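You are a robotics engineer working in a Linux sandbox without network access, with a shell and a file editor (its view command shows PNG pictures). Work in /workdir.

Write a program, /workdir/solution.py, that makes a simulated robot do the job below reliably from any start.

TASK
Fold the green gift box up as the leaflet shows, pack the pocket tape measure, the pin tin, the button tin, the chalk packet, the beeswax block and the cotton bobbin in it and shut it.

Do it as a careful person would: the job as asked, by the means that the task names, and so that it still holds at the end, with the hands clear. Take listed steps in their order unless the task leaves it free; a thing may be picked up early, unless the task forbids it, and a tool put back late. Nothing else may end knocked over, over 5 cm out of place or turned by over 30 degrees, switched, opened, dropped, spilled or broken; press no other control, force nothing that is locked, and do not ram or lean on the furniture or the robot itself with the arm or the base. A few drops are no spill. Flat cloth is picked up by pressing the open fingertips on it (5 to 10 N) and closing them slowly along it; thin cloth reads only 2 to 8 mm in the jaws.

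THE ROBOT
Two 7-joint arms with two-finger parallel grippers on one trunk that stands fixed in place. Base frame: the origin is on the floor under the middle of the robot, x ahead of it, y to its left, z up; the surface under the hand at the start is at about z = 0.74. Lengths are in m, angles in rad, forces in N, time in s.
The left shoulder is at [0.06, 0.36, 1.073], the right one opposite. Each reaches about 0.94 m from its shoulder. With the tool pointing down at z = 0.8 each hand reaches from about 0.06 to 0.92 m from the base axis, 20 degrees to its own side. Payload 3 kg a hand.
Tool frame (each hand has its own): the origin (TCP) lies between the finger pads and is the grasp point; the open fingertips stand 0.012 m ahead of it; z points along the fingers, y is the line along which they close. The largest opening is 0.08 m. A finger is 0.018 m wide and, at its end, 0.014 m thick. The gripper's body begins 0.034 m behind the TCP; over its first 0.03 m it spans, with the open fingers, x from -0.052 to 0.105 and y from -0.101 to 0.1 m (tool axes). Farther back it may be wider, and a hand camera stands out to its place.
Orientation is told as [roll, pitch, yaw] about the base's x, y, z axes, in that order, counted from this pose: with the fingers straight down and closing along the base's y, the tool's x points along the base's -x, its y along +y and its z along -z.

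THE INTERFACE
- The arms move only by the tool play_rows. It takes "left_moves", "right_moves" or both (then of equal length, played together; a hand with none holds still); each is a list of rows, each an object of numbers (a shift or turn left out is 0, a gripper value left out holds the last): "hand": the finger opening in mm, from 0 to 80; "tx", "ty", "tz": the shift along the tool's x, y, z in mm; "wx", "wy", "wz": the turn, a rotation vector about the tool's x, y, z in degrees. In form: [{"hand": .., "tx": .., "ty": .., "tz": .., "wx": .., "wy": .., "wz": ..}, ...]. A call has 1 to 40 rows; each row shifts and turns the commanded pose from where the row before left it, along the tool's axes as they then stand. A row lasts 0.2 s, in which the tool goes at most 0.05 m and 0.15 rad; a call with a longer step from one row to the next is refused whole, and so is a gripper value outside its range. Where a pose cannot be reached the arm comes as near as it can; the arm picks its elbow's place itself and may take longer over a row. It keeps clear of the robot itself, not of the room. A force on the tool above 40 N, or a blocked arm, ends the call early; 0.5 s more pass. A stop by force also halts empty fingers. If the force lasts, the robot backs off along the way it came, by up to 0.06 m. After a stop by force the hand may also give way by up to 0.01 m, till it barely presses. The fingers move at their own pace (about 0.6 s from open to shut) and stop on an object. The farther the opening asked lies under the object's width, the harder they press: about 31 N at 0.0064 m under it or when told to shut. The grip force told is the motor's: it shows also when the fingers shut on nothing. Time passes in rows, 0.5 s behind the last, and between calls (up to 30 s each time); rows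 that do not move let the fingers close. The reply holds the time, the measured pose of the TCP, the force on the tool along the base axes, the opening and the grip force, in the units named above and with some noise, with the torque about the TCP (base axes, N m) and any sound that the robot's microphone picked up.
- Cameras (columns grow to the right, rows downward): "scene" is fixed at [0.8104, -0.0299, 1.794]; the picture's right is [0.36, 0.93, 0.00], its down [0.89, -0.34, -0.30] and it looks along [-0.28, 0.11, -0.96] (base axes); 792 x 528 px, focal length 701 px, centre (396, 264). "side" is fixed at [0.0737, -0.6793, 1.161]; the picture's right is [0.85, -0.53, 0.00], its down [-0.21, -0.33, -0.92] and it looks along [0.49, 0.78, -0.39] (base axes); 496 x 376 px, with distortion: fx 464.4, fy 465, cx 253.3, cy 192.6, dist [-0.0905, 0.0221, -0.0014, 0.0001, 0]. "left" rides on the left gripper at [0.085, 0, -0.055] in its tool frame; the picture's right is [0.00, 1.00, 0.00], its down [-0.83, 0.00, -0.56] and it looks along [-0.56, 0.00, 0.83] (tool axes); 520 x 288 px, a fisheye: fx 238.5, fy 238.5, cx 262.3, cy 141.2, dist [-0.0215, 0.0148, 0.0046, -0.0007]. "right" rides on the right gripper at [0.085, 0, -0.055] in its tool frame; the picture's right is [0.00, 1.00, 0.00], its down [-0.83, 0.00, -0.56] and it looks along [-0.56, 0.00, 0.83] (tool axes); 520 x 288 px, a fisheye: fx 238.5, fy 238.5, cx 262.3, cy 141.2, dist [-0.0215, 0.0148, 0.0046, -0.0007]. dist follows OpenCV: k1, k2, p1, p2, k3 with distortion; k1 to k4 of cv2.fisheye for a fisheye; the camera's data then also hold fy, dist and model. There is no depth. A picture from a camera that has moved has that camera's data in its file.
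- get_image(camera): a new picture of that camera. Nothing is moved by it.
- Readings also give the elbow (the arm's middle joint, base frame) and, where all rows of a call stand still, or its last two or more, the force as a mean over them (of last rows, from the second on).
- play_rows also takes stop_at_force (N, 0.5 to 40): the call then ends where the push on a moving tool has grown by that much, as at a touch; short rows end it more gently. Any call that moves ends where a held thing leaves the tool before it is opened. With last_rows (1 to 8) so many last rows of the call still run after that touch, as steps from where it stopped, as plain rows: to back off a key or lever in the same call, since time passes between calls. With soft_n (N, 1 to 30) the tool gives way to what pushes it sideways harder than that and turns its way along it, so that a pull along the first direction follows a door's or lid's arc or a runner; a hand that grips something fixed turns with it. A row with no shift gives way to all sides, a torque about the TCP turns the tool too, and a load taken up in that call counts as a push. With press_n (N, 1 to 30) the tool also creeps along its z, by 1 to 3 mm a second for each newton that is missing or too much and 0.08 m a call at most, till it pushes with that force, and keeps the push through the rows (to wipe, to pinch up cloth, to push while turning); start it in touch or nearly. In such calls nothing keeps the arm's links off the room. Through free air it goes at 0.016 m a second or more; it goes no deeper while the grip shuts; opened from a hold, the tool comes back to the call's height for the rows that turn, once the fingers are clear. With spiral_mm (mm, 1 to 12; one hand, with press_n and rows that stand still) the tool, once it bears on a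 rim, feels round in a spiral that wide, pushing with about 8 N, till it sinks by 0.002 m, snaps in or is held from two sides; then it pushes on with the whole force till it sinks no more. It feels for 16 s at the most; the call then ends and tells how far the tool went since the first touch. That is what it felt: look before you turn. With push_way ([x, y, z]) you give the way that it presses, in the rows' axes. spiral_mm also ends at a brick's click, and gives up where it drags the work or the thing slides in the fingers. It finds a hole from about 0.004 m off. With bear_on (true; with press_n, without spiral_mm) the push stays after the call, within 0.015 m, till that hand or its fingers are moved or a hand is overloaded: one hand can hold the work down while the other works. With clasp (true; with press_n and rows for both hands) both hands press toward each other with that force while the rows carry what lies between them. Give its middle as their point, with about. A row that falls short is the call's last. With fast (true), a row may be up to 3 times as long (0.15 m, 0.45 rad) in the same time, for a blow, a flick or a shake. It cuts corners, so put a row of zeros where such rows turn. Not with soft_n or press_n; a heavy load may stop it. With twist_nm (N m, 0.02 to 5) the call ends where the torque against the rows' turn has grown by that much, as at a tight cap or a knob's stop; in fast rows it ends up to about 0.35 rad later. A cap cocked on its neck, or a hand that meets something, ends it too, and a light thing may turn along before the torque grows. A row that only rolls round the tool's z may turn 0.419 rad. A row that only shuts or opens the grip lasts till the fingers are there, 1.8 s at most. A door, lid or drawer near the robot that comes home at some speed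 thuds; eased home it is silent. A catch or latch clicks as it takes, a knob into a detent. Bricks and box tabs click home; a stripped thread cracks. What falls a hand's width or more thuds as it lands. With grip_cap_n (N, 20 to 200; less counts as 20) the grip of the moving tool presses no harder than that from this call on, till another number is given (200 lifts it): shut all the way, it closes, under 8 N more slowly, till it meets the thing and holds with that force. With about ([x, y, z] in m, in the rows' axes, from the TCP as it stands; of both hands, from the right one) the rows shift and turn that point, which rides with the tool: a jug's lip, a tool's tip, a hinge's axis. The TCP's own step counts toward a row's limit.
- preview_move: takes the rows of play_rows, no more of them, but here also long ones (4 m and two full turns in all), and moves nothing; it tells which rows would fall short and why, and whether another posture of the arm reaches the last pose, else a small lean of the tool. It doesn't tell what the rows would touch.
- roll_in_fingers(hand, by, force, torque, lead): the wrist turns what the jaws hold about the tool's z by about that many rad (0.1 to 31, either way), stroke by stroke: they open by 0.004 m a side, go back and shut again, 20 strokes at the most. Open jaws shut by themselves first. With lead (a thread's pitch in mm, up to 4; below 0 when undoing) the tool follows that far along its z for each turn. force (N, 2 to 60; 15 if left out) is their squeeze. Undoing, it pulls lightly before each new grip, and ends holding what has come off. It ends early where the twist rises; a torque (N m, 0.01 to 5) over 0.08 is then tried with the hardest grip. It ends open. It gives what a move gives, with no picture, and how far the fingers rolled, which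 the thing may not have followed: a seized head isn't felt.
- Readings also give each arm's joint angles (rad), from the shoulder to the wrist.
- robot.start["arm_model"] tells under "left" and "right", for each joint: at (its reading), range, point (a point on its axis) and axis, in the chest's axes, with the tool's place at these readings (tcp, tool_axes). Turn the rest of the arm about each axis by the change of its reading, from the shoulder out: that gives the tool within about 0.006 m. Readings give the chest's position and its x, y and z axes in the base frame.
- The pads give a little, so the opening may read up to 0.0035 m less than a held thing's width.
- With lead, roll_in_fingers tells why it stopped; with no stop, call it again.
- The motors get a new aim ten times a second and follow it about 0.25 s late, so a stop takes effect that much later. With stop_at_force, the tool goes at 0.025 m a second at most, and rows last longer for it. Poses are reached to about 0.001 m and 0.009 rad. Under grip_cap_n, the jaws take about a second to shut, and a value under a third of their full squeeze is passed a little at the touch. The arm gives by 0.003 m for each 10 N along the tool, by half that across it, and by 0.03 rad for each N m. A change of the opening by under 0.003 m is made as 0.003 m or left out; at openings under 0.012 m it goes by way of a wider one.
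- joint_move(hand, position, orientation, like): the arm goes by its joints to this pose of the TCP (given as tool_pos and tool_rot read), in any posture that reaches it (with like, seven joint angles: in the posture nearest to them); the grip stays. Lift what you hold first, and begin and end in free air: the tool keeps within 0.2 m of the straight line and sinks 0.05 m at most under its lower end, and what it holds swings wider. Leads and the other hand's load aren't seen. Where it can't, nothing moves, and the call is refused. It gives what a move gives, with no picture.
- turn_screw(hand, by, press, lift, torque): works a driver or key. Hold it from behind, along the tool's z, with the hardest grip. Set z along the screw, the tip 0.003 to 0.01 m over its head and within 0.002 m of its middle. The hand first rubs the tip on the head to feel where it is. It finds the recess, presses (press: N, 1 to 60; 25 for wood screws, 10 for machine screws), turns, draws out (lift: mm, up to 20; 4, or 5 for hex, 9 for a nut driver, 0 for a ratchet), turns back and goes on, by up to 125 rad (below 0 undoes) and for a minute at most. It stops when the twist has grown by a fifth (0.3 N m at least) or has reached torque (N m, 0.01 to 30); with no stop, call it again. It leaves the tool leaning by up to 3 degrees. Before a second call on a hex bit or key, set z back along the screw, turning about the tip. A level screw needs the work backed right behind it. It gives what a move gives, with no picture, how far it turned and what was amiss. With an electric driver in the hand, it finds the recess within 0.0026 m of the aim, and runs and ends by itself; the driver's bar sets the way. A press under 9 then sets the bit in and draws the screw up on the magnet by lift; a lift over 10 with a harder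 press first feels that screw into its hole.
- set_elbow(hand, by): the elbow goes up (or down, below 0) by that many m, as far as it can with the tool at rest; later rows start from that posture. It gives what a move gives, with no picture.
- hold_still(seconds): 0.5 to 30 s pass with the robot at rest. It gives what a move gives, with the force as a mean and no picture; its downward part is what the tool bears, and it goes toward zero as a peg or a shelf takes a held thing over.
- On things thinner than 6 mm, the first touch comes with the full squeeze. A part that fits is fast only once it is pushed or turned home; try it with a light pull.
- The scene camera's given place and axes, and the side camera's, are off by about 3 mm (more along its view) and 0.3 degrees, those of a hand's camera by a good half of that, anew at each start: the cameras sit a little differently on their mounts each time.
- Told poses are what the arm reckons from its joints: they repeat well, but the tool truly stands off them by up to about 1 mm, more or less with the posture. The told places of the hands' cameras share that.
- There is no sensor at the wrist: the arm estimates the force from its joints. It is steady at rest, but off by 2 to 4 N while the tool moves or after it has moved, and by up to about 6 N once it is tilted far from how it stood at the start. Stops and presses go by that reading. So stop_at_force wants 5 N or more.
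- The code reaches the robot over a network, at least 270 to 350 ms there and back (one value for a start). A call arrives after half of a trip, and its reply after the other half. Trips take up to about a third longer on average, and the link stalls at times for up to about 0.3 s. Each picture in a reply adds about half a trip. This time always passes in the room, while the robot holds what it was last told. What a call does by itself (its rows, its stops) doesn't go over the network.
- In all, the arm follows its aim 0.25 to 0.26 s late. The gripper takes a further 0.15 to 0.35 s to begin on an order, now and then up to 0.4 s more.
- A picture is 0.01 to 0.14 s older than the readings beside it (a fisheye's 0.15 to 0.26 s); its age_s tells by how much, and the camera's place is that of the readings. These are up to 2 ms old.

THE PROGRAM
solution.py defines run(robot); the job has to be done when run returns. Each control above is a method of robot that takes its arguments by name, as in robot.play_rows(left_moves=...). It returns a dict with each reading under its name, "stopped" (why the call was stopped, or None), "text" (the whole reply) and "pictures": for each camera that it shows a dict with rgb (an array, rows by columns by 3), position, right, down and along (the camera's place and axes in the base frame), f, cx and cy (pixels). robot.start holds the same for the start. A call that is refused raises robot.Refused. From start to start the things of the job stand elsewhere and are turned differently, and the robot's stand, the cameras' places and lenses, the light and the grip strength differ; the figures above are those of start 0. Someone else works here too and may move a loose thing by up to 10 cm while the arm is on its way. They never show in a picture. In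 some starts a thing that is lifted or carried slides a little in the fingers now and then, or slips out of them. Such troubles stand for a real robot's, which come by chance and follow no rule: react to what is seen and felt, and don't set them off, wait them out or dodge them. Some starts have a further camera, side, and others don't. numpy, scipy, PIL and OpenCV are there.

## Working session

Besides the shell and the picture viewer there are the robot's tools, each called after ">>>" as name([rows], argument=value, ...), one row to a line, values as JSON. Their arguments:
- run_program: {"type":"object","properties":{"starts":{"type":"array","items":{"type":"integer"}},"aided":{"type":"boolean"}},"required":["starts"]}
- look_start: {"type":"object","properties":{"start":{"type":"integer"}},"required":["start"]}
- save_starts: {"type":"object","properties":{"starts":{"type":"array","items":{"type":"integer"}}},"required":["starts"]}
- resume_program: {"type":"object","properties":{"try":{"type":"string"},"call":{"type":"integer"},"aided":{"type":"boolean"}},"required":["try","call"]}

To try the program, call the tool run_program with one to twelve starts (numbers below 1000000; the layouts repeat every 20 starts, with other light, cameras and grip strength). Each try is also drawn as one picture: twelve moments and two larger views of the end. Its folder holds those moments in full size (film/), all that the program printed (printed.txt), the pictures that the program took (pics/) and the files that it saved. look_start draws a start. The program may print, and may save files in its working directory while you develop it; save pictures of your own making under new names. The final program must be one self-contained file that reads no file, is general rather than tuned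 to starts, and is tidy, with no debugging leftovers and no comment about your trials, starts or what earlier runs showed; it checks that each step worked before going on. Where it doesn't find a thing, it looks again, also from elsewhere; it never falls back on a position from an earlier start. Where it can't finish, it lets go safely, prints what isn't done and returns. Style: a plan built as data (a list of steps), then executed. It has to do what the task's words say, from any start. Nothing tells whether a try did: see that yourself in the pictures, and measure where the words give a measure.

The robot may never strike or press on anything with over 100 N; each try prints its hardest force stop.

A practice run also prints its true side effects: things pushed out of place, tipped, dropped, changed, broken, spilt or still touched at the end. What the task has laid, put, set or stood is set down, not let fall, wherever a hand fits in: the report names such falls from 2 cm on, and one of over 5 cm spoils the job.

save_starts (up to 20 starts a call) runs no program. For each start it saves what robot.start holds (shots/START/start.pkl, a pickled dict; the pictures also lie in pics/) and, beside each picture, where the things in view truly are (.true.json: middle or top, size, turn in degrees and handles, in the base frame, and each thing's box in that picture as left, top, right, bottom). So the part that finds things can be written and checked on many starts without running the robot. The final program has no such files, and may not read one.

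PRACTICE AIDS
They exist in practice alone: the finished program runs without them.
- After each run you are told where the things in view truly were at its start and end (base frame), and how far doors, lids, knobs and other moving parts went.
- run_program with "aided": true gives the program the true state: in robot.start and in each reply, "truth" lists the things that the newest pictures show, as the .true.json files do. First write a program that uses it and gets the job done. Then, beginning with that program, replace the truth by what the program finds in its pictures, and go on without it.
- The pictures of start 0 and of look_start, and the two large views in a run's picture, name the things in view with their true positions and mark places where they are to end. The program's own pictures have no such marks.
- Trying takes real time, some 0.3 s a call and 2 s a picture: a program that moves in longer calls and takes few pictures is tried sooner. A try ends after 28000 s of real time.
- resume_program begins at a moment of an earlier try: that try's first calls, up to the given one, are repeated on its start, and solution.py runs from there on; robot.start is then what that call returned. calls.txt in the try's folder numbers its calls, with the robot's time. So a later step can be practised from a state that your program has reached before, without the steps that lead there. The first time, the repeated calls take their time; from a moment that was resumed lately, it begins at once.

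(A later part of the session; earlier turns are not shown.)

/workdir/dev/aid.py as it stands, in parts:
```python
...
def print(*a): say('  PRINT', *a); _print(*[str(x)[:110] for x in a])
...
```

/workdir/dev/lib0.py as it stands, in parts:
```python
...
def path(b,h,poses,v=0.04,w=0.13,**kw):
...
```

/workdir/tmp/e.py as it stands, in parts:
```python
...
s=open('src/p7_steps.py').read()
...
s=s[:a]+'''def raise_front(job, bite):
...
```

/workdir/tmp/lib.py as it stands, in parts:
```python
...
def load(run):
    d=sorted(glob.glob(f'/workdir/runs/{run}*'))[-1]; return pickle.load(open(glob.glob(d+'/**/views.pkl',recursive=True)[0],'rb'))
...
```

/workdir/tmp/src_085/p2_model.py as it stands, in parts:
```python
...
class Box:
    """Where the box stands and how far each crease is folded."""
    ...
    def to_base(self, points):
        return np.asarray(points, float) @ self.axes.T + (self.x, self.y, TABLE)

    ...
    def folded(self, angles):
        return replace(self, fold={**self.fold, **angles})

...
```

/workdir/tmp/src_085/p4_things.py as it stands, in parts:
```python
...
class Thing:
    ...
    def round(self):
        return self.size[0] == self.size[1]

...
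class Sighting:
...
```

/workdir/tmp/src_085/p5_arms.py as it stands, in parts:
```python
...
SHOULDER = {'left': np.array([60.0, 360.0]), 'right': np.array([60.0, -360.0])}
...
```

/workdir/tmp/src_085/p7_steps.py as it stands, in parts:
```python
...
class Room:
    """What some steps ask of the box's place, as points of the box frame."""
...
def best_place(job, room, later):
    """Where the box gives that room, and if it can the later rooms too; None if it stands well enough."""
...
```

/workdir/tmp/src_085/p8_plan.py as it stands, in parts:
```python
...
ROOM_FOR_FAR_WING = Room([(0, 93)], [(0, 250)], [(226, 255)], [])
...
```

```bash
cd /workdir && cat src/p3_view.py src/p4_things.py; cat dev/aid.py; cat mk.py lg.py
```

```text
# ---------------------------------------------------------------- pictures

class View:
    """One picture and its camera. mount corrects the camera's told place (mm) and axes (degrees)."""

    def __init__(self, picture, mount=np.zeros(6)):
        self.picture = picture
        rgb = cv2.GaussianBlur(np.asarray(picture['rgb'], np.float32), (0, 0), 0.7)
        grey = (np.ptp(rgb, axis=2) < 0.25 * rgb.max(2)) & (rgb.max(2) > 60)
        table = np.median(rgb[grey], 0) if grey.sum() > 1000 else np.float32(128)
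        red, green, blue = np.moveaxis(rgb * 128 / table, 2, 0)
        self.hsv = cv2.cvtColor(rgb / table, cv2.COLOR_RGB2HSV)
        self.green = green - (red + blue) / 2
        self.greenness = (green - np.maximum(red, blue)) / (green + 8)
        self.is_card = np.clip((self.greenness - 0.08) / 0.12, 0, 1)
        self.free = 1 - cv2.dilate((rgb.max(2) < 6).astype(np.uint8), np.ones((5, 5)))
        self.remount(mount)

    def remount(self, mount):
        told = np.array([self.picture[k] for k in ('right', 'down', 'along')], float)
        self.eye = 1000 * np.asarray(self.picture['position']) + mount[:3] @ told
        self.axes = turn(mount[3:], 1) @ told

    def project(self, points):
        p = self.picture
        x, y, z = np.moveaxis((np.asarray(points, float) - self.eye) @ self.axes.T, -1, 0)
        if p.get('model') == 'fisheye':
            r = np.hypot(x, y) + 1e-9
            angle = np.minimum(np.arctan2(r, z), 1.5)
            scale = angle * np.polyval([*p['dist'][::-1], 1], angle ** 2) / r
            u, v = x * scale, y * scale
        else:
            u, v = x / np.maximum(z, 1), y / np.maximum(z, 1)
            if 'dist' in p:
                k1, k2, p1, p2, k3 = p['dist']
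                r2 = np.minimum(u * u + v * v, 1.5)
                scale = np.polyval([k3, k2, k1, 1], r2)
                u, v = (u * scale + 2 * p1 * u * v + p2 * (r2 + 2 * u * u),
                        v * scale + p1 * (r2 + 2 * v * v) + 2 * p2 * u * v)
        return np.stack([p['f'] * u + p['cx'], p.get('fy', p['f']) * v + p['cy']], -1)

    @staticmethod
    def sample(image, pixels, outside=0):
        return map_coordinates(image, [pixels[..., 1], pixels[..., 0]], float, order=1, cval=outside)

    def shows(self, pixels):
        return self.sample(self.free, pixels) > 0.99

    def hide(self, corners):
        """Marks what lies behind the convex body with these corners as not seen."""
        corners = np.asarray(corners)
        steps = np.linspace(0, 1, 7)[:, None, None, None]
        points = (corners[:, None] * steps + corners * (1 - steps)).reshape(-1, 3)
        points = points[(points - self.eye) @ self.axes[2] > 5]
        if len(points) > 2:
            hull = cv2.convexHull(np.clip(self.project(points), -3000, 3000).astype(np.int32))
            cv2.fillConvexPoly(self.free, hull, 0)

    def coloured(self, hue, spread, saturation):
        return (abs(wrap(self.hsv[..., 0] - hue)) < spread) & (self.hsv[..., 1] > saturation) & (self.hsv[..., 2] > 0.12)

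    def marks(self, mask, points):
        """Which of the points show in the picture within the mask."""
        return self.sample(np.float32(mask) * self.free, self.project(points)) > 0.5


def level_grid(x0, x1, y0, y1, z, step):
    xs, ys = np.meshgrid(np.arange(x0, x1, step), np.arange(y0, y1, step), indexing='ij')
    return np.stack([xs, ys, np.full(xs.shape, z)], -1).astype(float)


# ---------------------------------------------------------------- finding the box

def rim_pixels(view, box, names, points, ways):
    """Pixels of rim points, and the unit normals that lead out of their panels in the picture."""
    pixels = view.project(box.place(names, points))
    along = view.project(box.place(names, points + np.cross(EZ, ways))) - pixels
    out = view.project(box.place(names, points + ways)) - pixels
    normals = along[:, ::-1] * (1, -1) / (np.linalg.norm(along, axis=1, keepdims=True) + 1e-9)
    return pixels, normals * np.sign((normals * out).sum(1))[:, None]


def silhouette(view, box):
    """The rim points at which the card ends against what lies behind the box."""
    names, points, ways = box.rim(view.eye)
    pixels, normals = rim_pixels(view, box, names, points, ways)
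    rays = box.place(names, points) - view.eye
    across = np.cross(box.place(names, points + np.cross(EZ, ways)) - view.eye - rays, rays)
    across *= (np.linalg.norm(rays, axis=1) / view.picture['f'] / np.linalg.norm(across, axis=1))[:, None]
    across *= np.sign(((view.project(view.eye + rays + across) - pixels) * normals).sum(1))[:, None]
    keep = view.shows(pixels - 3 * normals) & view.shows(pixels + 3 * normals)
    keep &= box.first_hit(view.eye, rays - 0.3 * across) > 0.97
    keep &= np.isfinite(box.first_hit(view.eye, rays - 3 * across))
    for gap in (3, 6):
        keep &= np.isinf(box.first_hit(view.eye, rays + gap * across))
    return names[keep], points[keep], ways[keep]


def find_edges(view, pixels, normals, reach):
    """How far along each normal the green ends, in pixels; nan where it doesn't within reach."""
    steps = np.arange(-reach - 3, reach + 3.01, 0.25)
    lines = pixels[:, None] + steps[:, None] * normals[:, None]
    green, card = view.sample(view.green, lines), view.sample(view.is_card, lines)
    middle = slice(12, -12)
    fall = (green[:, 8:-16] - green[:, 16:-8]) * (card[:, :-24] > 0.6) * (card[:, 24:] < 0.4)
    best = fall.argmax(1)
    near = np.clip(best[:, None] + np.arange(-6, 7), 0, fall.shape[1] - 1)
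    weight = np.maximum(np.take_along_axis(fall, near, 1) - 0.5 * fall.max(1, keepdims=True), 0) + 1e-9
    offsets = (steps[middle][near] * weight).sum(1) / weight.sum(1)
    return np.where((fall.max(1) > 4) & (abs(offsets) < reach - 0.3), offsets, np.nan)


def fit_box(views, box, creases=(), mounts=None, reaches=(9, 6, 4, 3, 3)):
    """Fits the box's place, the named creases and, given mounts, one camera's mount to the views' edges.

    Returns the box and the share of its silhouette that was found where it should be.
    """
    guess = np.array([box.x, box.y, box.yaw, *(box.fold.get(c, 0) for c in creases),
                      *(() if mounts is None else mounts)], float)
    spread = np.array([15, 15, 5] + [12] * len(creases) + ([] if mounts is None else [1.5, 1.5, 2.5, 0.2, 0.2, 0.2]))
    prior = guess.copy()

    def state(values):
        for view in views if mounts is not None else ():
            view.remount(values[-6:])
        return replace(box, x=values[0], y=values[1], yaw=values[2]).folded(dict(zip(creases, values[3:])))

    share = 0
    for reach in reaches:
        now, matches, expected = state(guess), [], 0
        for view in views:
            names, points, ways = silhouette(view, now)
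            expected += len(names)
            pixels, normals = rim_pixels(view, now, names, points, ways)
            offsets = find_edges(view, pixels, normals, reach)
            ok = np.isfinite(offsets)
            matches.append((view, names[ok], points[ok], (pixels + offsets[:, None] * normals)[ok], normals[ok]))

        def misses(values):
            trial = state(values)
            return np.concatenate([((view.project(trial.place(names, points)) - edges) * normals).sum(1)
                                   for view, names, points, edges, normals in matches])

        miss = misses(guess)
        if len(miss) < 15:
            return box, 0
        slope = np.column_stack([(misses(guess + 0.01 * unit) - miss) / 0.01 for unit in np.eye(len(guess))])
        step = np.zeros(len(guess))
        for scale in (reach, reach / 2, reach / 3, reach / 4):
            weight = 0.15 / (1 + ((miss + slope @ step) / scale) ** 2) ** 2
            step = np.linalg.solve(slope.T @ (weight[:, None] * slope) + np.diag(spread ** -2.0),
                                   (prior - guess) / spread ** 2 - slope.T @ (weight * miss))
        guess += step
        share = (abs(miss + slope @ step) < 2).sum() / max(expected, 40)
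    if mounts is not None:
        mounts[:] = guess[-6:]
    return state(guess), share


def search_box(view, box, span, turn_span):
    """The place within span and turn_span of the box at which its shape fits the picture best."""
    names, points, ways = box.rim(view.eye, step=14)
    inner = box.place(names, points - 7 * ways)
    outer = box.place(names, points + 14 * ways)
    outer = outer[np.isinf(box.first_hit(view.eye, outer - view.eye))]
    evidence = np.where(view.free > 0, view.is_card - 0.5, 0)
    local = box.to_box(np.vstack([inner, outer]))
    weight = np.r_[np.full(len(inner), 1 / len(inner)), np.full(len(outer), -1 / len(outer))]
    for step, turn_step in ((max(span / 10, 4), 4), (3, 1.5)):
        shifts = level_grid(-span, span + 1, -span, span + 1, 0, step).reshape(-1, 1, 3)
        found = []
        for yaw in box.yaw + sweep(-turn_span, turn_span, turn_step):
            pixels = view.project(replace(box, yaw=yaw).to_base(local) + shifts)
            scores = view.sample(evidence, pixels) @ weight
            found.append((scores.max(), *shifts[scores.argmax(), 0, :2], yaw))
        score, dx, dy, yaw = max(found)
        box, span, turn_span = replace(box, x=box.x + dx, y=box.y + dy, yaw=yaw), step, turn_step
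    return box, score


def find_blank(view):
    """The flat blank, from the largest green patch on the table; None if there is none."""
    step = 4
    grid = level_grid(150, 1000, -600, 800, TABLE + CARD, step)
    green = np.uint8(view.marks(view.is_card, grid))
    count, labels, stats, _ = cv2.connectedComponentsWithStats(cv2.morphologyEx(green, cv2.MORPH_OPEN, np.ones((5, 5))))
    if count < 2 or stats[1:, cv2.CC_STAT_AREA].max() * step ** 2 < 30000:
        return None
    points = grid[labels == 1 + stats[1:, cv2.CC_STAT_AREA].argmax()][:, :2]
    long_way = np.linalg.eigh(np.cov(points.T))[1][:, 1]
    found = []
    for way in (long_way, -long_way):
        x, y = points.mean(0) - 60 * way
        found.append(search_box(view, Box(x, y, np.degrees(np.arctan2(-way[0], way[1]))), 70, 20))
    return max(found, key=lambda pair: pair[1])[0]


def measure_crease(view, box, name, most):
    """The angle up to most at which the panel's free edges show best: as the end of the green, or as brown cut edges."""
    panel, angles = PANELS[name], np.arange(-2, most, 2)
    moving, scores = [name], []
    for other, child in PANELS.items():
        moving += [other] * (child.parent in moving)
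    for angle in angles:
        trial = box.folded({name: angle})
        names, points, ways = trial.rim(view.eye, moving, 4)
        free = (points[:, :2] - panel.hinge) @ panel.out > 12
        rays = trial.place(names, points - ways) - view.eye
        pixels, normals = rim_pixels(view, trial, names, points, ways)
        seen = free & (trial.first_hit(view.eye, rays) > 0.96) & view.shows(pixels)
        inside, *edge = (view.sample(view.greenness, pixels + gap * normals) for gap in (-3, 0, 0.5, 1, 1.5, 2))
        match = np.clip((inside - np.min(edge, 0)) / 0.2, -1, 1) * view.sample(view.is_card, pixels - 3 * normals)
        scores.append((match * seen).sum() / max(seen.sum(), 0.5 * free.sum()))
    return angles[np.argmax(scores)]




# ---------------------------------------------------------------- finding the things, the table's edge and the leaflet

@dataclass
class Thing:
    name: str
    size: tuple         # length, width and height; a round thing is as long as wide
    colour: tuple       # hue, its spread and the least saturation; None for white
    goal: tuple         # its place in the box
    grip: float         # the hand's heading in the box as it sets the thing down
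    nudge: float = 0    # the last stretch toward a side wall, which is pushed: the open hand doesn't fit there
    rim: float = 0      # the width of a rim of another colour

    @property
    def round(self):
        return self.size[0] == self.size[1]

    @property
    def radius(self):
        return self.size[0] / 2 if self.round else np.hypot(*self.size[:2]) / 2


THINGS = [
    Thing('pocket tape measure', (50, 50, 18), None, (-53, -31), 90, -18),
    Thing('pin tin', (56, 38, 17), (226, 15, 0.42), (-59, 35), 90, -18),
    Thing('button tin', (45, 45, 18), (-1, 11, 0.5), (55, -33), 90, 18),
    Thing('chalk packet', (52, 40, 16), (319, 24, 0.2), (58, 36), 90, 18),
    Thing('beeswax block', (44, 30, 18), (44, 10, 0.66), (-1, 40), 90),
    Thing('cotton bobbin', (36, 36, 19), (264, 16, 0.4), (2, -22), 0, rim=4),
]


@dataclass
class Sighting:
    middle: np.ndarray
    yaw: float          # of the long side
    misfit: float       # how far its size is from the thing's


def find_thing(view, thing, near=(600, -100), span=480, floor=TABLE):
    """The thing, lying flat at that height within span of a place; None if it doesn't show whole."""
    length, width, height = np.subtract(thing.size, (2 * thing.rim, 2 * thing.rim, 0))
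    step = 1.5 if span > 200 else 0.75
    grid = level_grid(near[0] - span, near[0] + span, near[1] - span, near[1] + span, floor + height, step)
    pixels = view.project(grid)
    if thing.colour:
        mask = view.coloured(*thing.colour)
    else:
        around = cv2.medianBlur(np.uint8(np.clip(80 * view.hsv[..., 2], 0, 255)), 151) / 80
        mask = (view.hsv[..., 1] < 0.25) & (view.hsv[..., 2] > 1.3 * np.maximum(around, 0.7))
    patches = np.uint8(view.sample(np.float32(mask), pixels) > 0.5)
    patches = cv2.morphologyEx(cv2.morphologyEx(patches, cv2.MORPH_CLOSE, np.ones((3, 3))), cv2.MORPH_OPEN, np.ones((3, 3)))
    hidden = cv2.dilate(np.uint8(~view.shows(pixels)), np.ones((3, 3)), borderType=cv2.BORDER_CONSTANT, borderValue=1)
    found = []
    for contour in cv2.findContours(patches, cv2.RETR_EXTERNAL, cv2.CHAIN_APPROX_NONE)[0]:
        columns, rows = contour[:, 0].T
        if cv2.contourArea(contour) * step ** 2 < 0.4 * length * width or hidden[rows, columns].any():
            continue
        # The patch holds the thing's top and its sides. Its footprint is where the patch, cast on the height of
        # the top, overlaps the patch cast on the height of the lowest coloured part.
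        top = cv2.convexHull(np.float32(grid[rows, columns, :2]))
        depth = height if thing.colour and not thing.rim else height / 2
        foot = np.float32(top + (top - view.eye[:2]) * depth / (view.eye[2] - floor - height))
        area, footprint = cv2.intersectConvexConvex(top, foot)
        if area < 0.4 * length * width:
            continue
        middle, sides, yaw = cv2.minAreaRect(footprint)
        sides = np.add(sides, step)
        filled = area / np.prod(sides) / (0.75 if thing.round else 0.88)
        misfit = np.hypot(max(sides) / length - 1, min(sides) / width - 1) + abs(filled - 1)
        found.append(Sighting(np.array(middle), wrap(yaw + 90 * (sides[1] > sides[0]), 180), misfit))
    best = min(found, key=lambda sighting: sighting.misfit, default=None)
    return best if best and best.misfit < 0.5 else None


def find_table_edge(views, box):
    """Points of the table's near edge, where its wooden rim begins."""
    grid = level_grid(120, box.x, -250, 600, TABLE, 3)
    points = []
    for view in views:
        wood = cv2.erode(np.uint8(view.marks(view.coloured(27, 9, 0.3), grid)), np.ones((3, 5)))
        columns = np.flatnonzero(wood.any(0))
        points += list(grid[len(grid) - 1 - wood[::-1].argmax(0)[columns], columns, :2] - (10, 0))
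    return np.array(points).reshape(-1, 2)


def find_leaflet(views, box):
    """Points round the leaflet as cast on the table: round its green drawings and the dark lines near them."""
    grid = level_grid(box.x, 1100, -300, 800, TABLE, 4)
    drawings, lines = [], []
    for view in views:
        dark = cv2.morphologyEx(view.hsv[..., 2], cv2.MORPH_BLACKHAT, np.ones((5, 5))) > 0.1
        dark &= cv2.dilate(np.uint8(view.hsv[..., 1] > 0.35), np.ones((11, 11))) == 0
        green = cv2.erode(np.uint8(view.marks(view.is_card, grid)), np.ones((3, 3))) > 0
        for found, points in ((drawings, grid[green]), (lines, grid[view.marks(dark, grid)])):
            for shift in (-15 * EX, 0 * EX, 15 * EY, -15 * EY):
                points = points[np.isinf(box.first_hit(view.eye, points + shift - view.eye))]
            found += list(points[:, :2])
    if not drawings:
        return np.zeros((0, 2))
    hull = cv2.convexHull(np.float32(drawings))
    near = [point for point in lines if cv2.pointPolygonTest(hull, tuple(point), True) > -65]
    corners = cv2.convexHull(np.float32(drawings + near))[:, 0]
    return np.linspace(corners, np.roll(corners, 1, 0), 20).reshape(-1, 2)


# ---- development only
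import pickle, re
SHORT = {'near side': 'left side', 'far side': 'right side', 'near front ear': 'left front ear', 'far front ear': 'right front ear',
         'near back ear': 'left back ear', 'far back ear': 'right back ear', 'front wall': 'front wall', 'wall top': 'wall top',
         'inner wall': 'inner wall', 'back wall': 'back wall', 'lid': 'lid', 'near wing': 'left lid wing', 'far wing': 'right lid wing', 'flap': 'lid flap'}
AB = {'near side': 'ns', 'far side': 'fs', 'near front ear': 'nfe', 'far front ear': 'ffe', 'near back ear': 'nbe', 'far back ear': 'fbe',
      'front wall': 'F', 'wall top': 'T', 'inner wall': 'I', 'back wall': 'B', 'lid': 'L', 'near wing': 'nw', 'far wing': 'fw', 'flap': 'fl'}
LOG, LINES, TRACE, JOB = [], [], [], []
def say(*a):
    LINES.append(' '.join(map(str, a))); open('log.txt', 'w').write('\n'.join(LINES) + '\n')
def true_box(truth):
    t = {x['name']: x for x in truth or ()}; b = t.get('green gift box')
    if not b: return None
    box = Box(b['centre'][0] * 1000, b['centre'][1] * 1000, b['yaw'], {k: t['green gift box ' + v]['now'] for k, v in SHORT.items() if 'green gift box ' + v in t})
    if 'lid' in box.fold and 'back wall' not in box.fold:
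        p = box.to_box(np.array(t['green gift box lid']['pivot']) * 1000); box.fold['back wall'] = float(np.degrees(np.arctan2(p[2] - 1.5, p[1] - 81.7)))
    return box
class Spy:
    def __init__(s, r): s.r = r; s.start = r.start; s.Refused = getattr(r, 'Refused', RuntimeError); s.truth = r.start.get('truth'); s.n = 0
    def __getattr__(s, k):
        def call(**kw):
            s.n += 1; o = getattr(s.r, k)(**kw); s.truth = o.get('truth')
            m = [l[:200] for l in o['text'].split('\n') if l and not re.match(r'(time|left_|right_|right joints|left joints|chest|stops so far|hardest press|stopped in)', l) and k != 'get_image']
            if o.get('stopped') or m: say('  !', s.n, re.sub(r'\(the readings.*','',(o.get('stopped') or ''))[:150], *m)
            if k != 'get_image':
                t = true_box(s.truth) if s.truth else None
                TRACE.append(f"{s.n} t{o['time']:.0f} " + (f'{t.x:.0f},{t.y:.0f} ' + ' '.join(f'{AB[n]}{a:.0f}' for n, a in t.fold.items() if abs(a) > 3) if t else '') + ' ' + ' '.join(
                    f"{h[0].upper()}[{','.join(f'{v:.0f}' for v in JOB[0].box.to_box(np.array(o[h + '_tool_pos']) * 1000))}]F{','.join(f'{v:.0f}' for v in JOB[0].box.axes.T @ o[h + '_force'])}w{1000 * o[h + '_grip_width']:.0f}e{np.linalg.norm(np.array(o[h + '_tool_pos']) * 1000 - JOB[0].arms.aim[h].pos):.0f}" for h in OTHER if JOB[0].box) + ' J' + '/'.join(','.join(f'{v:.2f}' for v in o[h + '_joint angles']) for h in OTHER))
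            return o
        return call
_view, _look = Job.view, Job.look
def view(job, cam):
    v = _view(job, cam)
    LOG.append(dict(n=job.robot.n, cam=cam, picture={**v.picture, 'rgb': cv2.imencode('.png', np.asarray(v.picture['rgb']))[1]}, free=np.packbits(v.free), mount=job.mounts.get(cam),
                    prior=job.box and (job.box.x, job.box.y, job.box.yaw, dict(job.box.fold)), truth=job.robot.truth, changed=None))
    return v
def diff(box, t):
    d = t.to_box((box.x, box.y, TABLE))
    return f'd{d[0]:.1f},{d[1]:.1f},{box.yaw - t.yaw:.1f} ' + ' '.join(f"{AB[k]}{box.fold.get(k, 0):.0f}/{a:.0f}" for k, a in t.fold.items() if abs(a) > 3 or abs(box.fold.get(k, 0)) > 3)
def look(job, hand, *changed, **kw):
    ok = True
    try: v = _look(job, hand, *changed, **kw)
    except Trouble:
        ok = False; v = None
        if not USE_TRUTH: say('  look', job.robot.n, 'FAILED', changed); LOG[-1]['changed'] = changed; raise
    LOG[-1]['changed'] = changed; t = true_box(job.robot.truth)
    if t:
        say('  look', job.robot.n, hand[0], [AB[c] for c in changed], '' if ok else 'FAILED', diff(job.box, t))
        if USE_TRUTH:
            near = ok and np.hypot(t.x - job.box.x, t.y - job.box.y) < 3
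            job.box = (job.box if near else replace(job.box, x=t.x, y=t.y, yaw=t.yaw)).folded({k: a for k, a in t.fold.items() if abs(a) > 3 or k in job.box.fold})
    else: say('  look', job.robot.n, hand[0], f'{job.box.x:.0f},{job.box.y:.0f},{job.box.yaw:.1f}', *[f'{AB[k]}{a:.0f}' for k, a in job.box.fold.items()])
    return v
Job.view, Job.look = view, look
def dump(): pickle.dump(LOG, open('views.pkl', 'wb')); open('trace.txt', 'w').write('\n'.join(TRACE) + '\n')
STATES = {}
_carry = carry_out
def plain(job):
    P = lambda p: (p.pos, p.rot)
    return dict(n=job.robot.n, box=job.box and (job.box.x, job.box.y, job.box.yaw, dict(job.box.fold)), mounts=dict(job.mounts), edge=job.edge, leaflet=job.leaflet,
                places={k: (s.middle, s.yaw, s.misfit) for k, s in job.places.items() if s}, aim={h: P(p) for h, p in job.arms.aim.items()},
                holding=job.holding and tuple(job.holding.__dict__.values()))
def carry_out(job, step, tries=4):
    k = PLAN.index(step); STATES[k] = plain(job); pickle.dump(STATES, open('states.pkl', 'wb'))
    say(k, step.what, 'call', job.robot.n, f"t{job.arms.reading['time']:.0f}", job.box and f'{job.box.x:.0f},{job.box.y:.0f},{job.box.yaw:.0f}')
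    return _carry(job, step, tries)
_print = print
def print(*a): say('  PRINT', *a); _print(*[str(x)[:110] for x in a])
_find = find_thing
def find_thing(view, thing, near=(600, -100), span=480, floor=TABLE):
    s = _find(view, thing, near, span, floor)
    if span < 200:
        t = next((x for x in LOG[-1]['truth'] or () if x['name'] == thing.name), None)
        say('  thing', thing.name, 'none' if not s else f"{s.middle.round()} m{s.misfit:.2f}", t and (np.round(np.array(t['centre']) * 1000), t['tilt'], s and round(wrap(s.yaw - t['yaw'], 180))))
    return s
def run(robot):
    job = Job(Spy(robot)); first = 0; JOB.append(job)
    if RESUME:
        import base64
        first, st = pickle.loads(base64.b64decode(RESUME)); job.robot.n = st['n']; job.box = Box(*st['box']); job.mounts = st['mounts']; job.edge = st['edge']; job.leaflet = st['leaflet']
        job.places = {k: Sighting(*v) for k, v in st['places'].items()}; job.arms.aim = {h: Pose(*p) for h, p in st['aim'].items()}; job.holding = st['holding'] and Hold(*st['holding'])
    try:
        for k, step in list(enumerate(PLAN))[first:STOP]:
            try: carry_out(job, step)
            except (Trouble, job.robot.Refused): print('Not done from', k, step.what); break
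        else: print('done')
    finally: dump()
#!/usr/bin/env python
"""mk.py final | mk.py [T] [stop=N] [RUN STEP]"""
import sys,glob,pickle,base64,py_compile
a=sys.argv[1:]; s=''.join(open(f).read() for f in sorted(glob.glob('/workdir/src/p*.py')))
if a!=['final']:
    stop=next((int(x[5:]) for x in a if x.startswith('stop=')),None); r=[x for x in a if x!='T' and not x.startswith('stop=')]; res=None
    if r:
        d=sorted(glob.glob(f'/workdir/runs/{r[0]}*'))[-1]; st=pickle.load(open(d+'/states.pkl','rb'))[int(r[1])]; res=base64.b64encode(pickle.dumps((int(r[1]),st))); print(d,'call',st['n'])
    s+=open('/workdir/dev/aid.py').read()+f"USE_TRUTH={'T' in a}\nSTOP={stop}\nRESUME={res!r}\n"
open('/workdir/solution.py','w').write(s); py_compile.compile('/workdir/solution.py',doraise=True)
#!/usr/bin/env python
"""lg.py RUN [from step [to step]] : short log"""
import sys,glob,re
for d in sorted(glob.glob(f'/workdir/runs/{sys.argv[1]}*')):
    print('==',d[14:]); on=len(sys.argv)<3; o=''
    for l in open(d+'/log.txt'):
        l=l.rstrip()
        if l[0].isdigit():
            on=len(sys.argv)<3 or (int(l.split()[0])>=int(sys.argv[2]) and (len(sys.argv)<4 or int(l.split()[0])<=int(sys.argv[3])))
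        if not on: continue
        l=re.sub(r'(force )?stops so far.*','',l); l=re.sub(r'hardest press.*','',l)
        if re.fullmatch(r'\s*! \d+\s*',l): continue
        l=re.sub(r'hand out of reach, approached as far as the arm can','OOR',l); l=re.sub(r'\(the readings.*','',l); l=re.sub(r'\bnp\.float64|array','',l)
        if l.startswith('  look'):
            w=l.split(); keep=[x for x in w[3:] if not re.match(r'[a-zA-Z]+(-?\d+)/(-?\d+)$',x) or abs(eval(re.sub('[a-zA-Z]','',x).replace('/','-')))>3 or repr(re.match('[a-zA-Z]+',x)[0]) in l]
            o+=' |'+w[1]+w[2]+' '+' '.join(x for x in keep if x[0] not in "['"); continue
        o+='\n'+l[:190]
    print(o[1:])
```

```bash
cd /workdir && for s in 236 227 230 228; do echo == $s; grep -A9 -E "PLACE|== wing 1150" runs/086_start$s/log.txt | cut -c1-130 | grep -v '^time' | head -16; grep -E "TROUBLE|==" runs/086_start$s/log.txt | tr '\n' ' '; echo; done; cat tmp/fam.py; cat tmp/lib.py
```

```text
== 236
PLACE (487, 200, -1)
== wing 1150
  [-43. 319. 280.] -0.08,-0.33,-0.30,2.56,-0.12,0.91,-1.86 el[  29.  382. 1397.] 
  [-42. 320. 280.] 0.87,-0.83,-1.16,2.49,-0.81,1.20,-1.34 el[ -19.  570. 1311.] 
  [ -0. 330. 198.] 1.16,-0.71,-1.52,2.43,-0.89,0.98,-1.33 el[  55.  578. 1316.] 
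set_elbow -0.166
  [ -0. 330. 198.] 1.24,-1.37,-1.44,2.38,-1.33,1.52,-1.11 el[  37.  677. 1147.] 
  [-152.  254.   94.] 0.84,-0.72,-1.67,2.89,-0.91,0.65,-1.50 el[ -21.  574. 1306.] 
  [-149.  250.   25.] 0.63,0.35,-0.61,2.82,1.42,0.20,-2.95 el[ 228.  296. 1346.] 
  [-136.  250.   20.] 0.62,0.39,-0.60,2.78,1.40,0.22,-2.92 el[ 235.  291. 1340.] 
== wing 1150 == ear 1150 == slide 1150 == wing 1070 == ear 1070 == slide 1070 
== 227
PLACE (515, 131, 5)
== wing 1150
  [-32. 393. 280.] -0.08,-0.33,-0.30,2.55,-0.13,0.91,-1.86 el[  30.  382. 1397.] 
  [-30. 393. 280.] 0.87,-0.83,-1.16,2.49,-0.81,1.20,-1.34 el[ -18.  569. 1311.] 
  [ -1. 329. 198.] 1.17,-0.64,-1.42,2.53,-0.83,0.92,-1.12 el[  65.  556. 1334.] 
set_elbow -0.184
  [ -1. 330. 198.] 1.30,-1.35,-1.42,2.47,-1.31,1.49,-0.85 el[  58.  676. 1156.] 
  [-152.  254.   95.] 0.47,-0.18,-0.57,3.03,0.70,0.34,-2.24 el[  90.  394. 1396.] 
  [-149.  250.   24.] 0.68,0.30,-0.37,2.84,1.46,0.11,-2.62 el[ 210.  277. 1351.] 
  [-136.  250.   20.] 0.68,0.34,-0.38,2.81,1.39,0.12,-2.56 el[ 216.  274. 1346.] 
== wing 1150 == ear 1150 == slide 1150 == wing 1070 TROUBLE the left hand falls short of its pose == ear 1070 == slide 1070 
== 230
PLACE (470, 197, -10)
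== wing 1150
  [-76. 315. 279.] 0.06,-0.35,-0.44,2.55,-0.18,0.91,-1.82 el[  24.  397. 1395.] 
  [-76. 314. 280.] 0.86,-0.83,-1.16,2.49,-0.81,1.20,-1.34 el[ -19.  569. 1311.] 
  [  0. 330. 198.] 1.32,-0.73,-1.61,2.33,-0.90,1.01,-1.46 el[  88.  586. 1307.] 
set_elbow -0.157
  [  0. 330. 198.] 1.35,-1.31,-1.48,2.28,-1.31,1.48,-1.26 el[  74.  674. 1161.] 
  [-151.  253.   95.] 0.87,-1.42,-1.72,2.72,-1.33,1.29,-1.38 el[ -80.  653. 1110.] 
  [-149.  250.   25.] 1.03,-1.32,-1.91,2.76,-1.80,1.21,-1.11 el[ -36.  668. 1124.] 
  [-136.  250.   21.] 1.08,-1.34,-1.92,2.72,-1.80,1.21,-1.09 el[ -20.  673. 1118.] 
== wing 1150 == ear 1150 == slide 1150 == wing 1070 == ear 1070 TROUBLE stopped in row 14 (left hand): the arm was blocked (arm near the robot's body); the commanded pose is now the measured one == slide 1070 
== 228
PLACE (440, 120, 0)
== wing 1150
  [  9. 400. 280.] 0.48,-0.47,-0.84,2.54,-0.43,0.98,-1.63 el[   3.  459. 1379.] 
  [ 10. 400. 281.] 0.87,-0.83,-1.16,2.49,-0.81,1.20,-1.34 el[ -19.  569. 1311.] 
  [ -0. 330. 198.] 0.98,-0.72,-1.28,2.67,-0.90,0.96,-1.15 el[  19.  563. 1325.] 
set_elbow -0.175
  [ -0. 330. 198.] 1.18,-1.37,-1.37,2.61,-1.30,1.50,-0.91 el[  16.  674. 1152.] 
  [-136.  261.  104.] -1.30,-1.21,1.50,3.03,1.57,1.49,-2.78 el[  60.   55. 1189.] OOR
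TROUBLE the left hand falls short of its pose
== ear 1150
== wing 1150 TROUBLE the left hand falls short of its pose == ear 1150 == slide 1150 == wing 1070 TROUBLE the left hand falls short of its pose == ear 1070 TROUBLE the left hand falls short of its pose == slide 1070 
exec(open('tmp/lib.py').read())
sys.path.insert(0,'dev'); sys.path.insert(0,'tmp'); import kin, sw
A=sw.ARM['left']
def family(q,p,R,n=60,step=0.08):
    q,e=A.follow(np.array(q),p,R); out=[]
    for s in(1,-1):
        qq=q.copy(); last=None; part=[]
        for k in range(n):
            p0,R0,P,Ax=A.fk(qq); J=np.vstack([np.cross(Ax,p0-P).T,Ax.T]); v=np.linalg.svd(J)[2][-1]
            v*=(np.sign(v@last) if last is not None else s*np.sign(v[1])); last=v
            qq,e=A.ik(qq+step*v,p,R)
            if e>1e-3 or (qq<=A.rng[:,0]+1e-3).any() or (qq>=A.rng[:,1]-1e-3).any(): break
            part.append(qq.copy())
        out=out[::-1]+part
    return out
if __name__=='__main__':
  job=type('J',(),{})()
  for b in ((491,125,-1),(472,163,3),(505,113,-4)):
    job.box=Box(*b)
    for z,tilt in((75,18),(75,0),(0,0)):
        P=Job.pose(job,(-137,250,z),turn(-EX,tilt)@heading(-90),(0,-14,12)); print(b,z,tilt)
        for q in family((1.44,-1.3,-1.9,2.5,-1.4,1.1,-1.0),P.pos/1000,P.rot)[::8]:
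            s,Pt=sw.swivel('left',q); print('   ',round(s),q.round(2),(Pt[3]*1000).round())
import sys,json,pickle,time,glob
exec(''.join(open(f).read() for f in sorted(glob.glob('/workdir/src/p*.py')))+open('/workdir/dev/aid.py').read().split('class Spy')[0])
def load(run):
    d=sorted(glob.glob(f'/workdir/runs/{run}*'))[-1]; return pickle.load(open(glob.glob(d+'/**/views.pkl',recursive=True)[0],'rb'))
def mk(e,mount=None):
    p={**e['picture'],'rgb':cv2.imdecode(e['picture']['rgb'],1)}; m=mount if mount is not None else e['mount'] if e['mount'] is not None else np.zeros(6)
    v=View(p,m); v.free=np.unpackbits(e['free'])[:v.free.size].reshape(v.free.shape).copy(); return v
def draw(v,box=None,text='',k=1.5,box2=None):
    im=np.array(v.picture['rgb'])[:,:,::-1].astype(float); im=255*(im/255)**0.75; im[v.free==0]*=(0.7,0.7,1.0); im=cv2.resize(im.astype(np.uint8),None,fx=k,fy=k,interpolation=cv2.INTER_CUBIC)
    for b,c in ((box,(0,0,255)),(box2,(255,255,0))):
        if b:
            n,p,w=silhouette(v,b)
            for u in v.project(b.place(n,p)): cv2.circle(im,tuple(np.int32(((u+0.5)*k-0.5)*16)),14,c,-1,8,4)
    cv2.putText(im,text,(5,18),0,0.6,(0,255,255),2); return im
def sheet(ims,cols=2):
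    h,w=max(i.shape[0] for i in ims),max(i.shape[1] for i in ims); o=np.zeros((h*-(-len(ims)//cols),w*cols,3),np.uint8)
    for k,i in enumerate(ims): o[k//cols*h:k//cols*h+i.shape[0],k%cols*w:k%cols*w+i.shape[1]]=i
    cv2.imwrite('/workdir/tmp/a.jpg',o)
def diff(box, t):
    d = t.to_box((box.x, box.y, TABLE))
    return f'd{d[0]:.1f},{d[1]:.1f},{box.yaw - t.yaw:.1f} ' + ' '.join(f"{AB[k]}{box.fold.get(k, 0):.0f}/{a:.0f}" for k, a in t.fold.items() if abs(a) > 3 or abs(box.fold.get(k, 0)) > 3)
```

```bash
cd /workdir && cat > tmp/lay.py <<'EOF'
exec(open('tmp/lib.py').read())
import os
L={}
for d in sorted(glob.glob('runs/08[2-5]_*')+glob.glob('runs/07*')):
    f=d+'/states.pkl'
    if not os.path.exists(f): continue
    S=pickle.load(open(f,'rb')); n=int(d.split('start')[1])%20
    if 1 in S and 'leaflet' in S[1]: L[n]=(d,S)
if __name__=='__main__':
  for n in sorted(L):
    d,S=L[n]; s=S[1]; lf=s['leaflet']
    print(n,d[5:],np.round(s['box'][:3]),'leaf x',lf[:,0].min().round() if len(lf) else None,'y',(lf[:,1].min().round(),lf[:,1].max().round()) if len(lf) else None,'edge',np.median(s['edge'][:,0]).round() if len(s['edge']) else None,[tuple(np.round(S[k]['box'][:3]).astype(int).tolist()) for k in (2,10,14) if k in S])
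EOF
python tmp/lay.py | sed 's/np.float[0-9]*//g'
```

```text
0 084_start200 [571. 203.  -5.] leaf x 743.0 y ((-144.0), (340.0)) edge 284.0 [(492, 228, -3), (494, 197, -3), (497, 200, -4)]
1 084_start201 [544. 173.  33.] leaf x 740.0 y ((-84.0), (404.0)) edge 284.0 [(504, 190, 4), (508, 192, 5), (507, 185, 1)]
2 085_start222 [576. 107.   1.] leaf x 724.0 y ((-196.0), (376.0)) edge 332.0 [(485, 127, -1), (486, 125, 0), (491, 131, 0)]
3 085_start223 [624. 159.  13.] leaf x 804.0 y ((-64.0), (456.0)) edge 383.0 [(514, 169, -2), (516, 170, -2), (522, 167, 0)]
4 085_start224 [506. 113. -20.] leaf x 778.0 y ((-244.0), (312.0)) edge 332.0 [(497, 114, -3), (502, 113, -3), (507, 114, -5)]
5 084_start205 [589. 187. -24.] leaf x 909.0 y ((-128.0), (340.0)) edge 434.0 [(535, 161, -8), (541, 162, -8), (537, 153, -3)]
6 085_start226 [466.  37.  12.] leaf x 634.0 y ((-152.0), (488.0)) edge 233.0 [(398, 160, 2), (471, 182, 1)]
7 085_start227 [570.  37.   1.] leaf x 730.0 y ((-124.0), (496.0)) edge 383.0 [(509, 132, 5), (513, 132, 5)]
8 085_start228 [388. 112.   7.] leaf x 720.0 y ((-300.0), (336.0)) edge 230.0 [(388, 112, 7), (470, 125, -3)]
9 084_start209 [563. 164.  25.] leaf x 779.0 y ((-248.0), (412.0)) edge 383.0 [(503, 211, -1), (498, 194, -1), (499, 197, -2)]
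10 085_start230 [542. 231. -51.] leaf x 798.0 y ((-188.0), (360.0)) edge 335.0 [(465, 196, -10), (469, 198, -10), (477, 192, -2)]
11 085_start231 [502.  94.   2.] leaf x 766.0 y ((-244.0), (288.0)) edge 335.0 [(502, 94, 2), (505, 94, 2)]
13 085_start233 [602. 269.  30.] leaf x 866.0 y ((44.0), (524.0)) edge 431.0 [(513, 239, -11), (528, 174, -6), (535, 150, -4)]
15 078_start115 [636. 103.   8.] leaf x 788.0 y ((-240.0), (364.0)) edge 332.0 [(565, 99, 1), (565, 99, 1)]
16 085_start236 [510. 207.  19.] leaf x 658.0 y ((-140.0), (504.0)) edge 281.0 [(414, 224, 1), (483, 198, 0)]
17 085_start237 [463. 271.  -8.] leaf x 783.0 y ((-20.0), (512.0)) edge 329.0 [(463, 271, -8), (464, 213, -11), (457, 210, -2)]
18 085_start238 [570. 181.  12.] leaf x 758.0 y ((-148.0), (316.0)) edge 383.0 [(493, 210, 0), (499, 191, 0), (505, 193, -2)]
19 078_start119 [464. 166.   8.] leaf x 800.0 y ((-80.0), (416.0)) edge 314.0 [(464, 166, 8)]
```

View /workdir/start0/pics/000_scene.png

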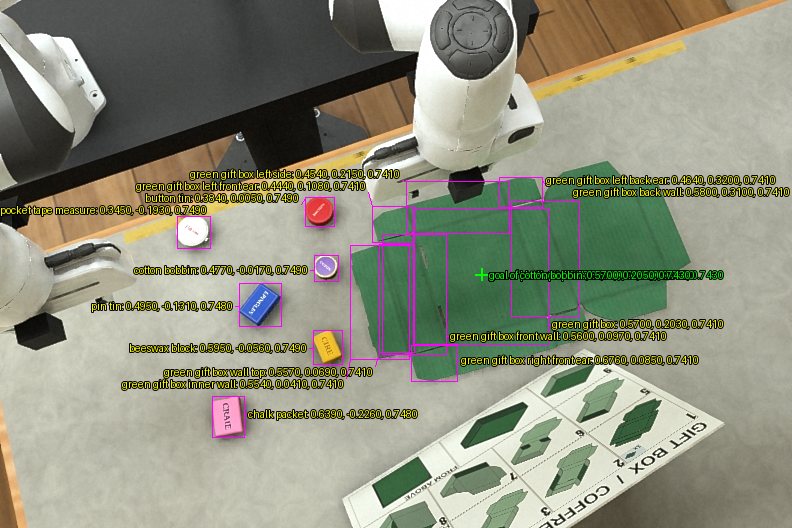

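```bash
cd /workdir && cat > tmp/room.py <<'EOF'
exec(open('tmp/lay.py').read().split("if __name__")[0])
def mkjob(s):
    job=type('J',(),{})(); job.box=Box(*s['box']); job.edge=s['edge']; job.leaflet=s['leaflet']; job.places={k:Sighting(*v) for k,v in s['places'].items()}; return job
def dist(b,p,h): return round(np.linalg.norm(b.to_base((*p,0))[:2]-SHOULDER[h]))
RB=Room([(-150,202)],[(-160,130)],[(135,214),(100,-80)],[])
if __name__=='__main__':
  for n in sorted(L):
    d,S=L[n]; k=9 if 9 in S else max(S); job=mkjob(S[k])
    if k<9: job.box=job.box.folded({n:90 for n in ('far side','near side','far front ear','near front ear','front wall')}).folded({'wall top':82,'inner wall':98})
    b0=job.box; b=best_place(job,RB,(ROOM_FOR_FAR_WING,)) or b0; job.box=b; c=best_place(job,ROOM_FOR_FAR_WING,()) or b
    print(n,k,np.round([b0.x,b0.y,b0.yaw]),'->',np.round([b.x,b.y,b.yaw]),'R',dist(b,(-150,202),'right'),'Lear',dist(b,(-160,130),'left'),'->',np.round([c.x,c.y,c.yaw]),'Rhold',dist(c,(0,93),'right'), 'things ymax',round(max(p.middle[1] for p in job.places.values())))
EOF
python tmp/room.py
```

```text
0 9 [499. 230.  -2.] -> [500 150   0] R 769 Lear 291 -> [500 150   0] Rhold 746 things ymax 6
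1 9 [508. 192.   5.] -> [490 150   0] R 765 Lear 282 -> [490 150   0] Rhold 741 things ymax 9
2 9 [486. 125.   0.] -> [486. 125.   0.] R 740 Lear 286 -> [486. 125.   0.] Rhold 718 things ymax -95
3 9 [516. 170.  -2.] -> [510 150   0] R 773 Lear 301 -> [510 150   0] Rhold 752 things ymax -86
4 9 [502. 113.  -3.] -> [502. 113.  -3.] R 746 Lear 308 -> [502. 113.  -3.] Rhold 720 things ymax -137
5 9 [541. 162.  -8.] -> [540 135   0] R 771 Lear 334 -> [540 135   0] Rhold 759 things ymax 8
6 9 [399. 161.   2.] -> [430  45   8] R 615 Lear 284 -> [430  45   8] Rhold 612 things ymax -156
7 9 [513. 132.   5.] -> [513. 132.   5.] R 738 Lear 304 -> [513. 132.   5.] Rhold 735 things ymax -104
8 9 [390. 112.   7.] -> [460  75   0] R 684 Lear 286 -> [460  75   0] Rhold 662 things ymax -112
9 9 [506. 212.  -1.] -> [510 150   0] R 773 Lear 301 -> [510 150   0] Rhold 752 things ymax -47
10 9 [469. 198. -10.] -> [490 150   0] R 765 Lear 282 -> [490 150   0] Rhold 741 things ymax 36
11 9 [505.  94.   2.] -> [505.  94.   2.] R 712 Lear 314 -> [505.  94.   2.] Rhold 703 things ymax -99
13 9 [516. 237. -11.] -> [550 120   0] R 762 Lear 348 -> [550 120   0] Rhold 754 things ymax 40
15 9 [570.  98.   2.] -> [570.  98.   2.] R 745 Lear 372 -> [570.  98.   2.] Rhold 749 things ymax -173
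16 9 [418. 234.   1.] -> [480 105   8] R 689 Lear 285 -> [400 120   0] Rhold 666 things ymax -23
17 9 [466. 271.  -8.] -> [440  45   0] R 649 Lear 287 -> [440  45   0] Rhold 626 things ymax 156
18 9 [496. 209.   1.] -> [500 150   0] R 769 Lear 291 -> [500 150   0] Rhold 746 things ymax -10
19 2 [464. 166.   8.] -> [490 150   0] R 765 Lear 282 -> [490 150   0] Rhold 741 things ymax -58
```

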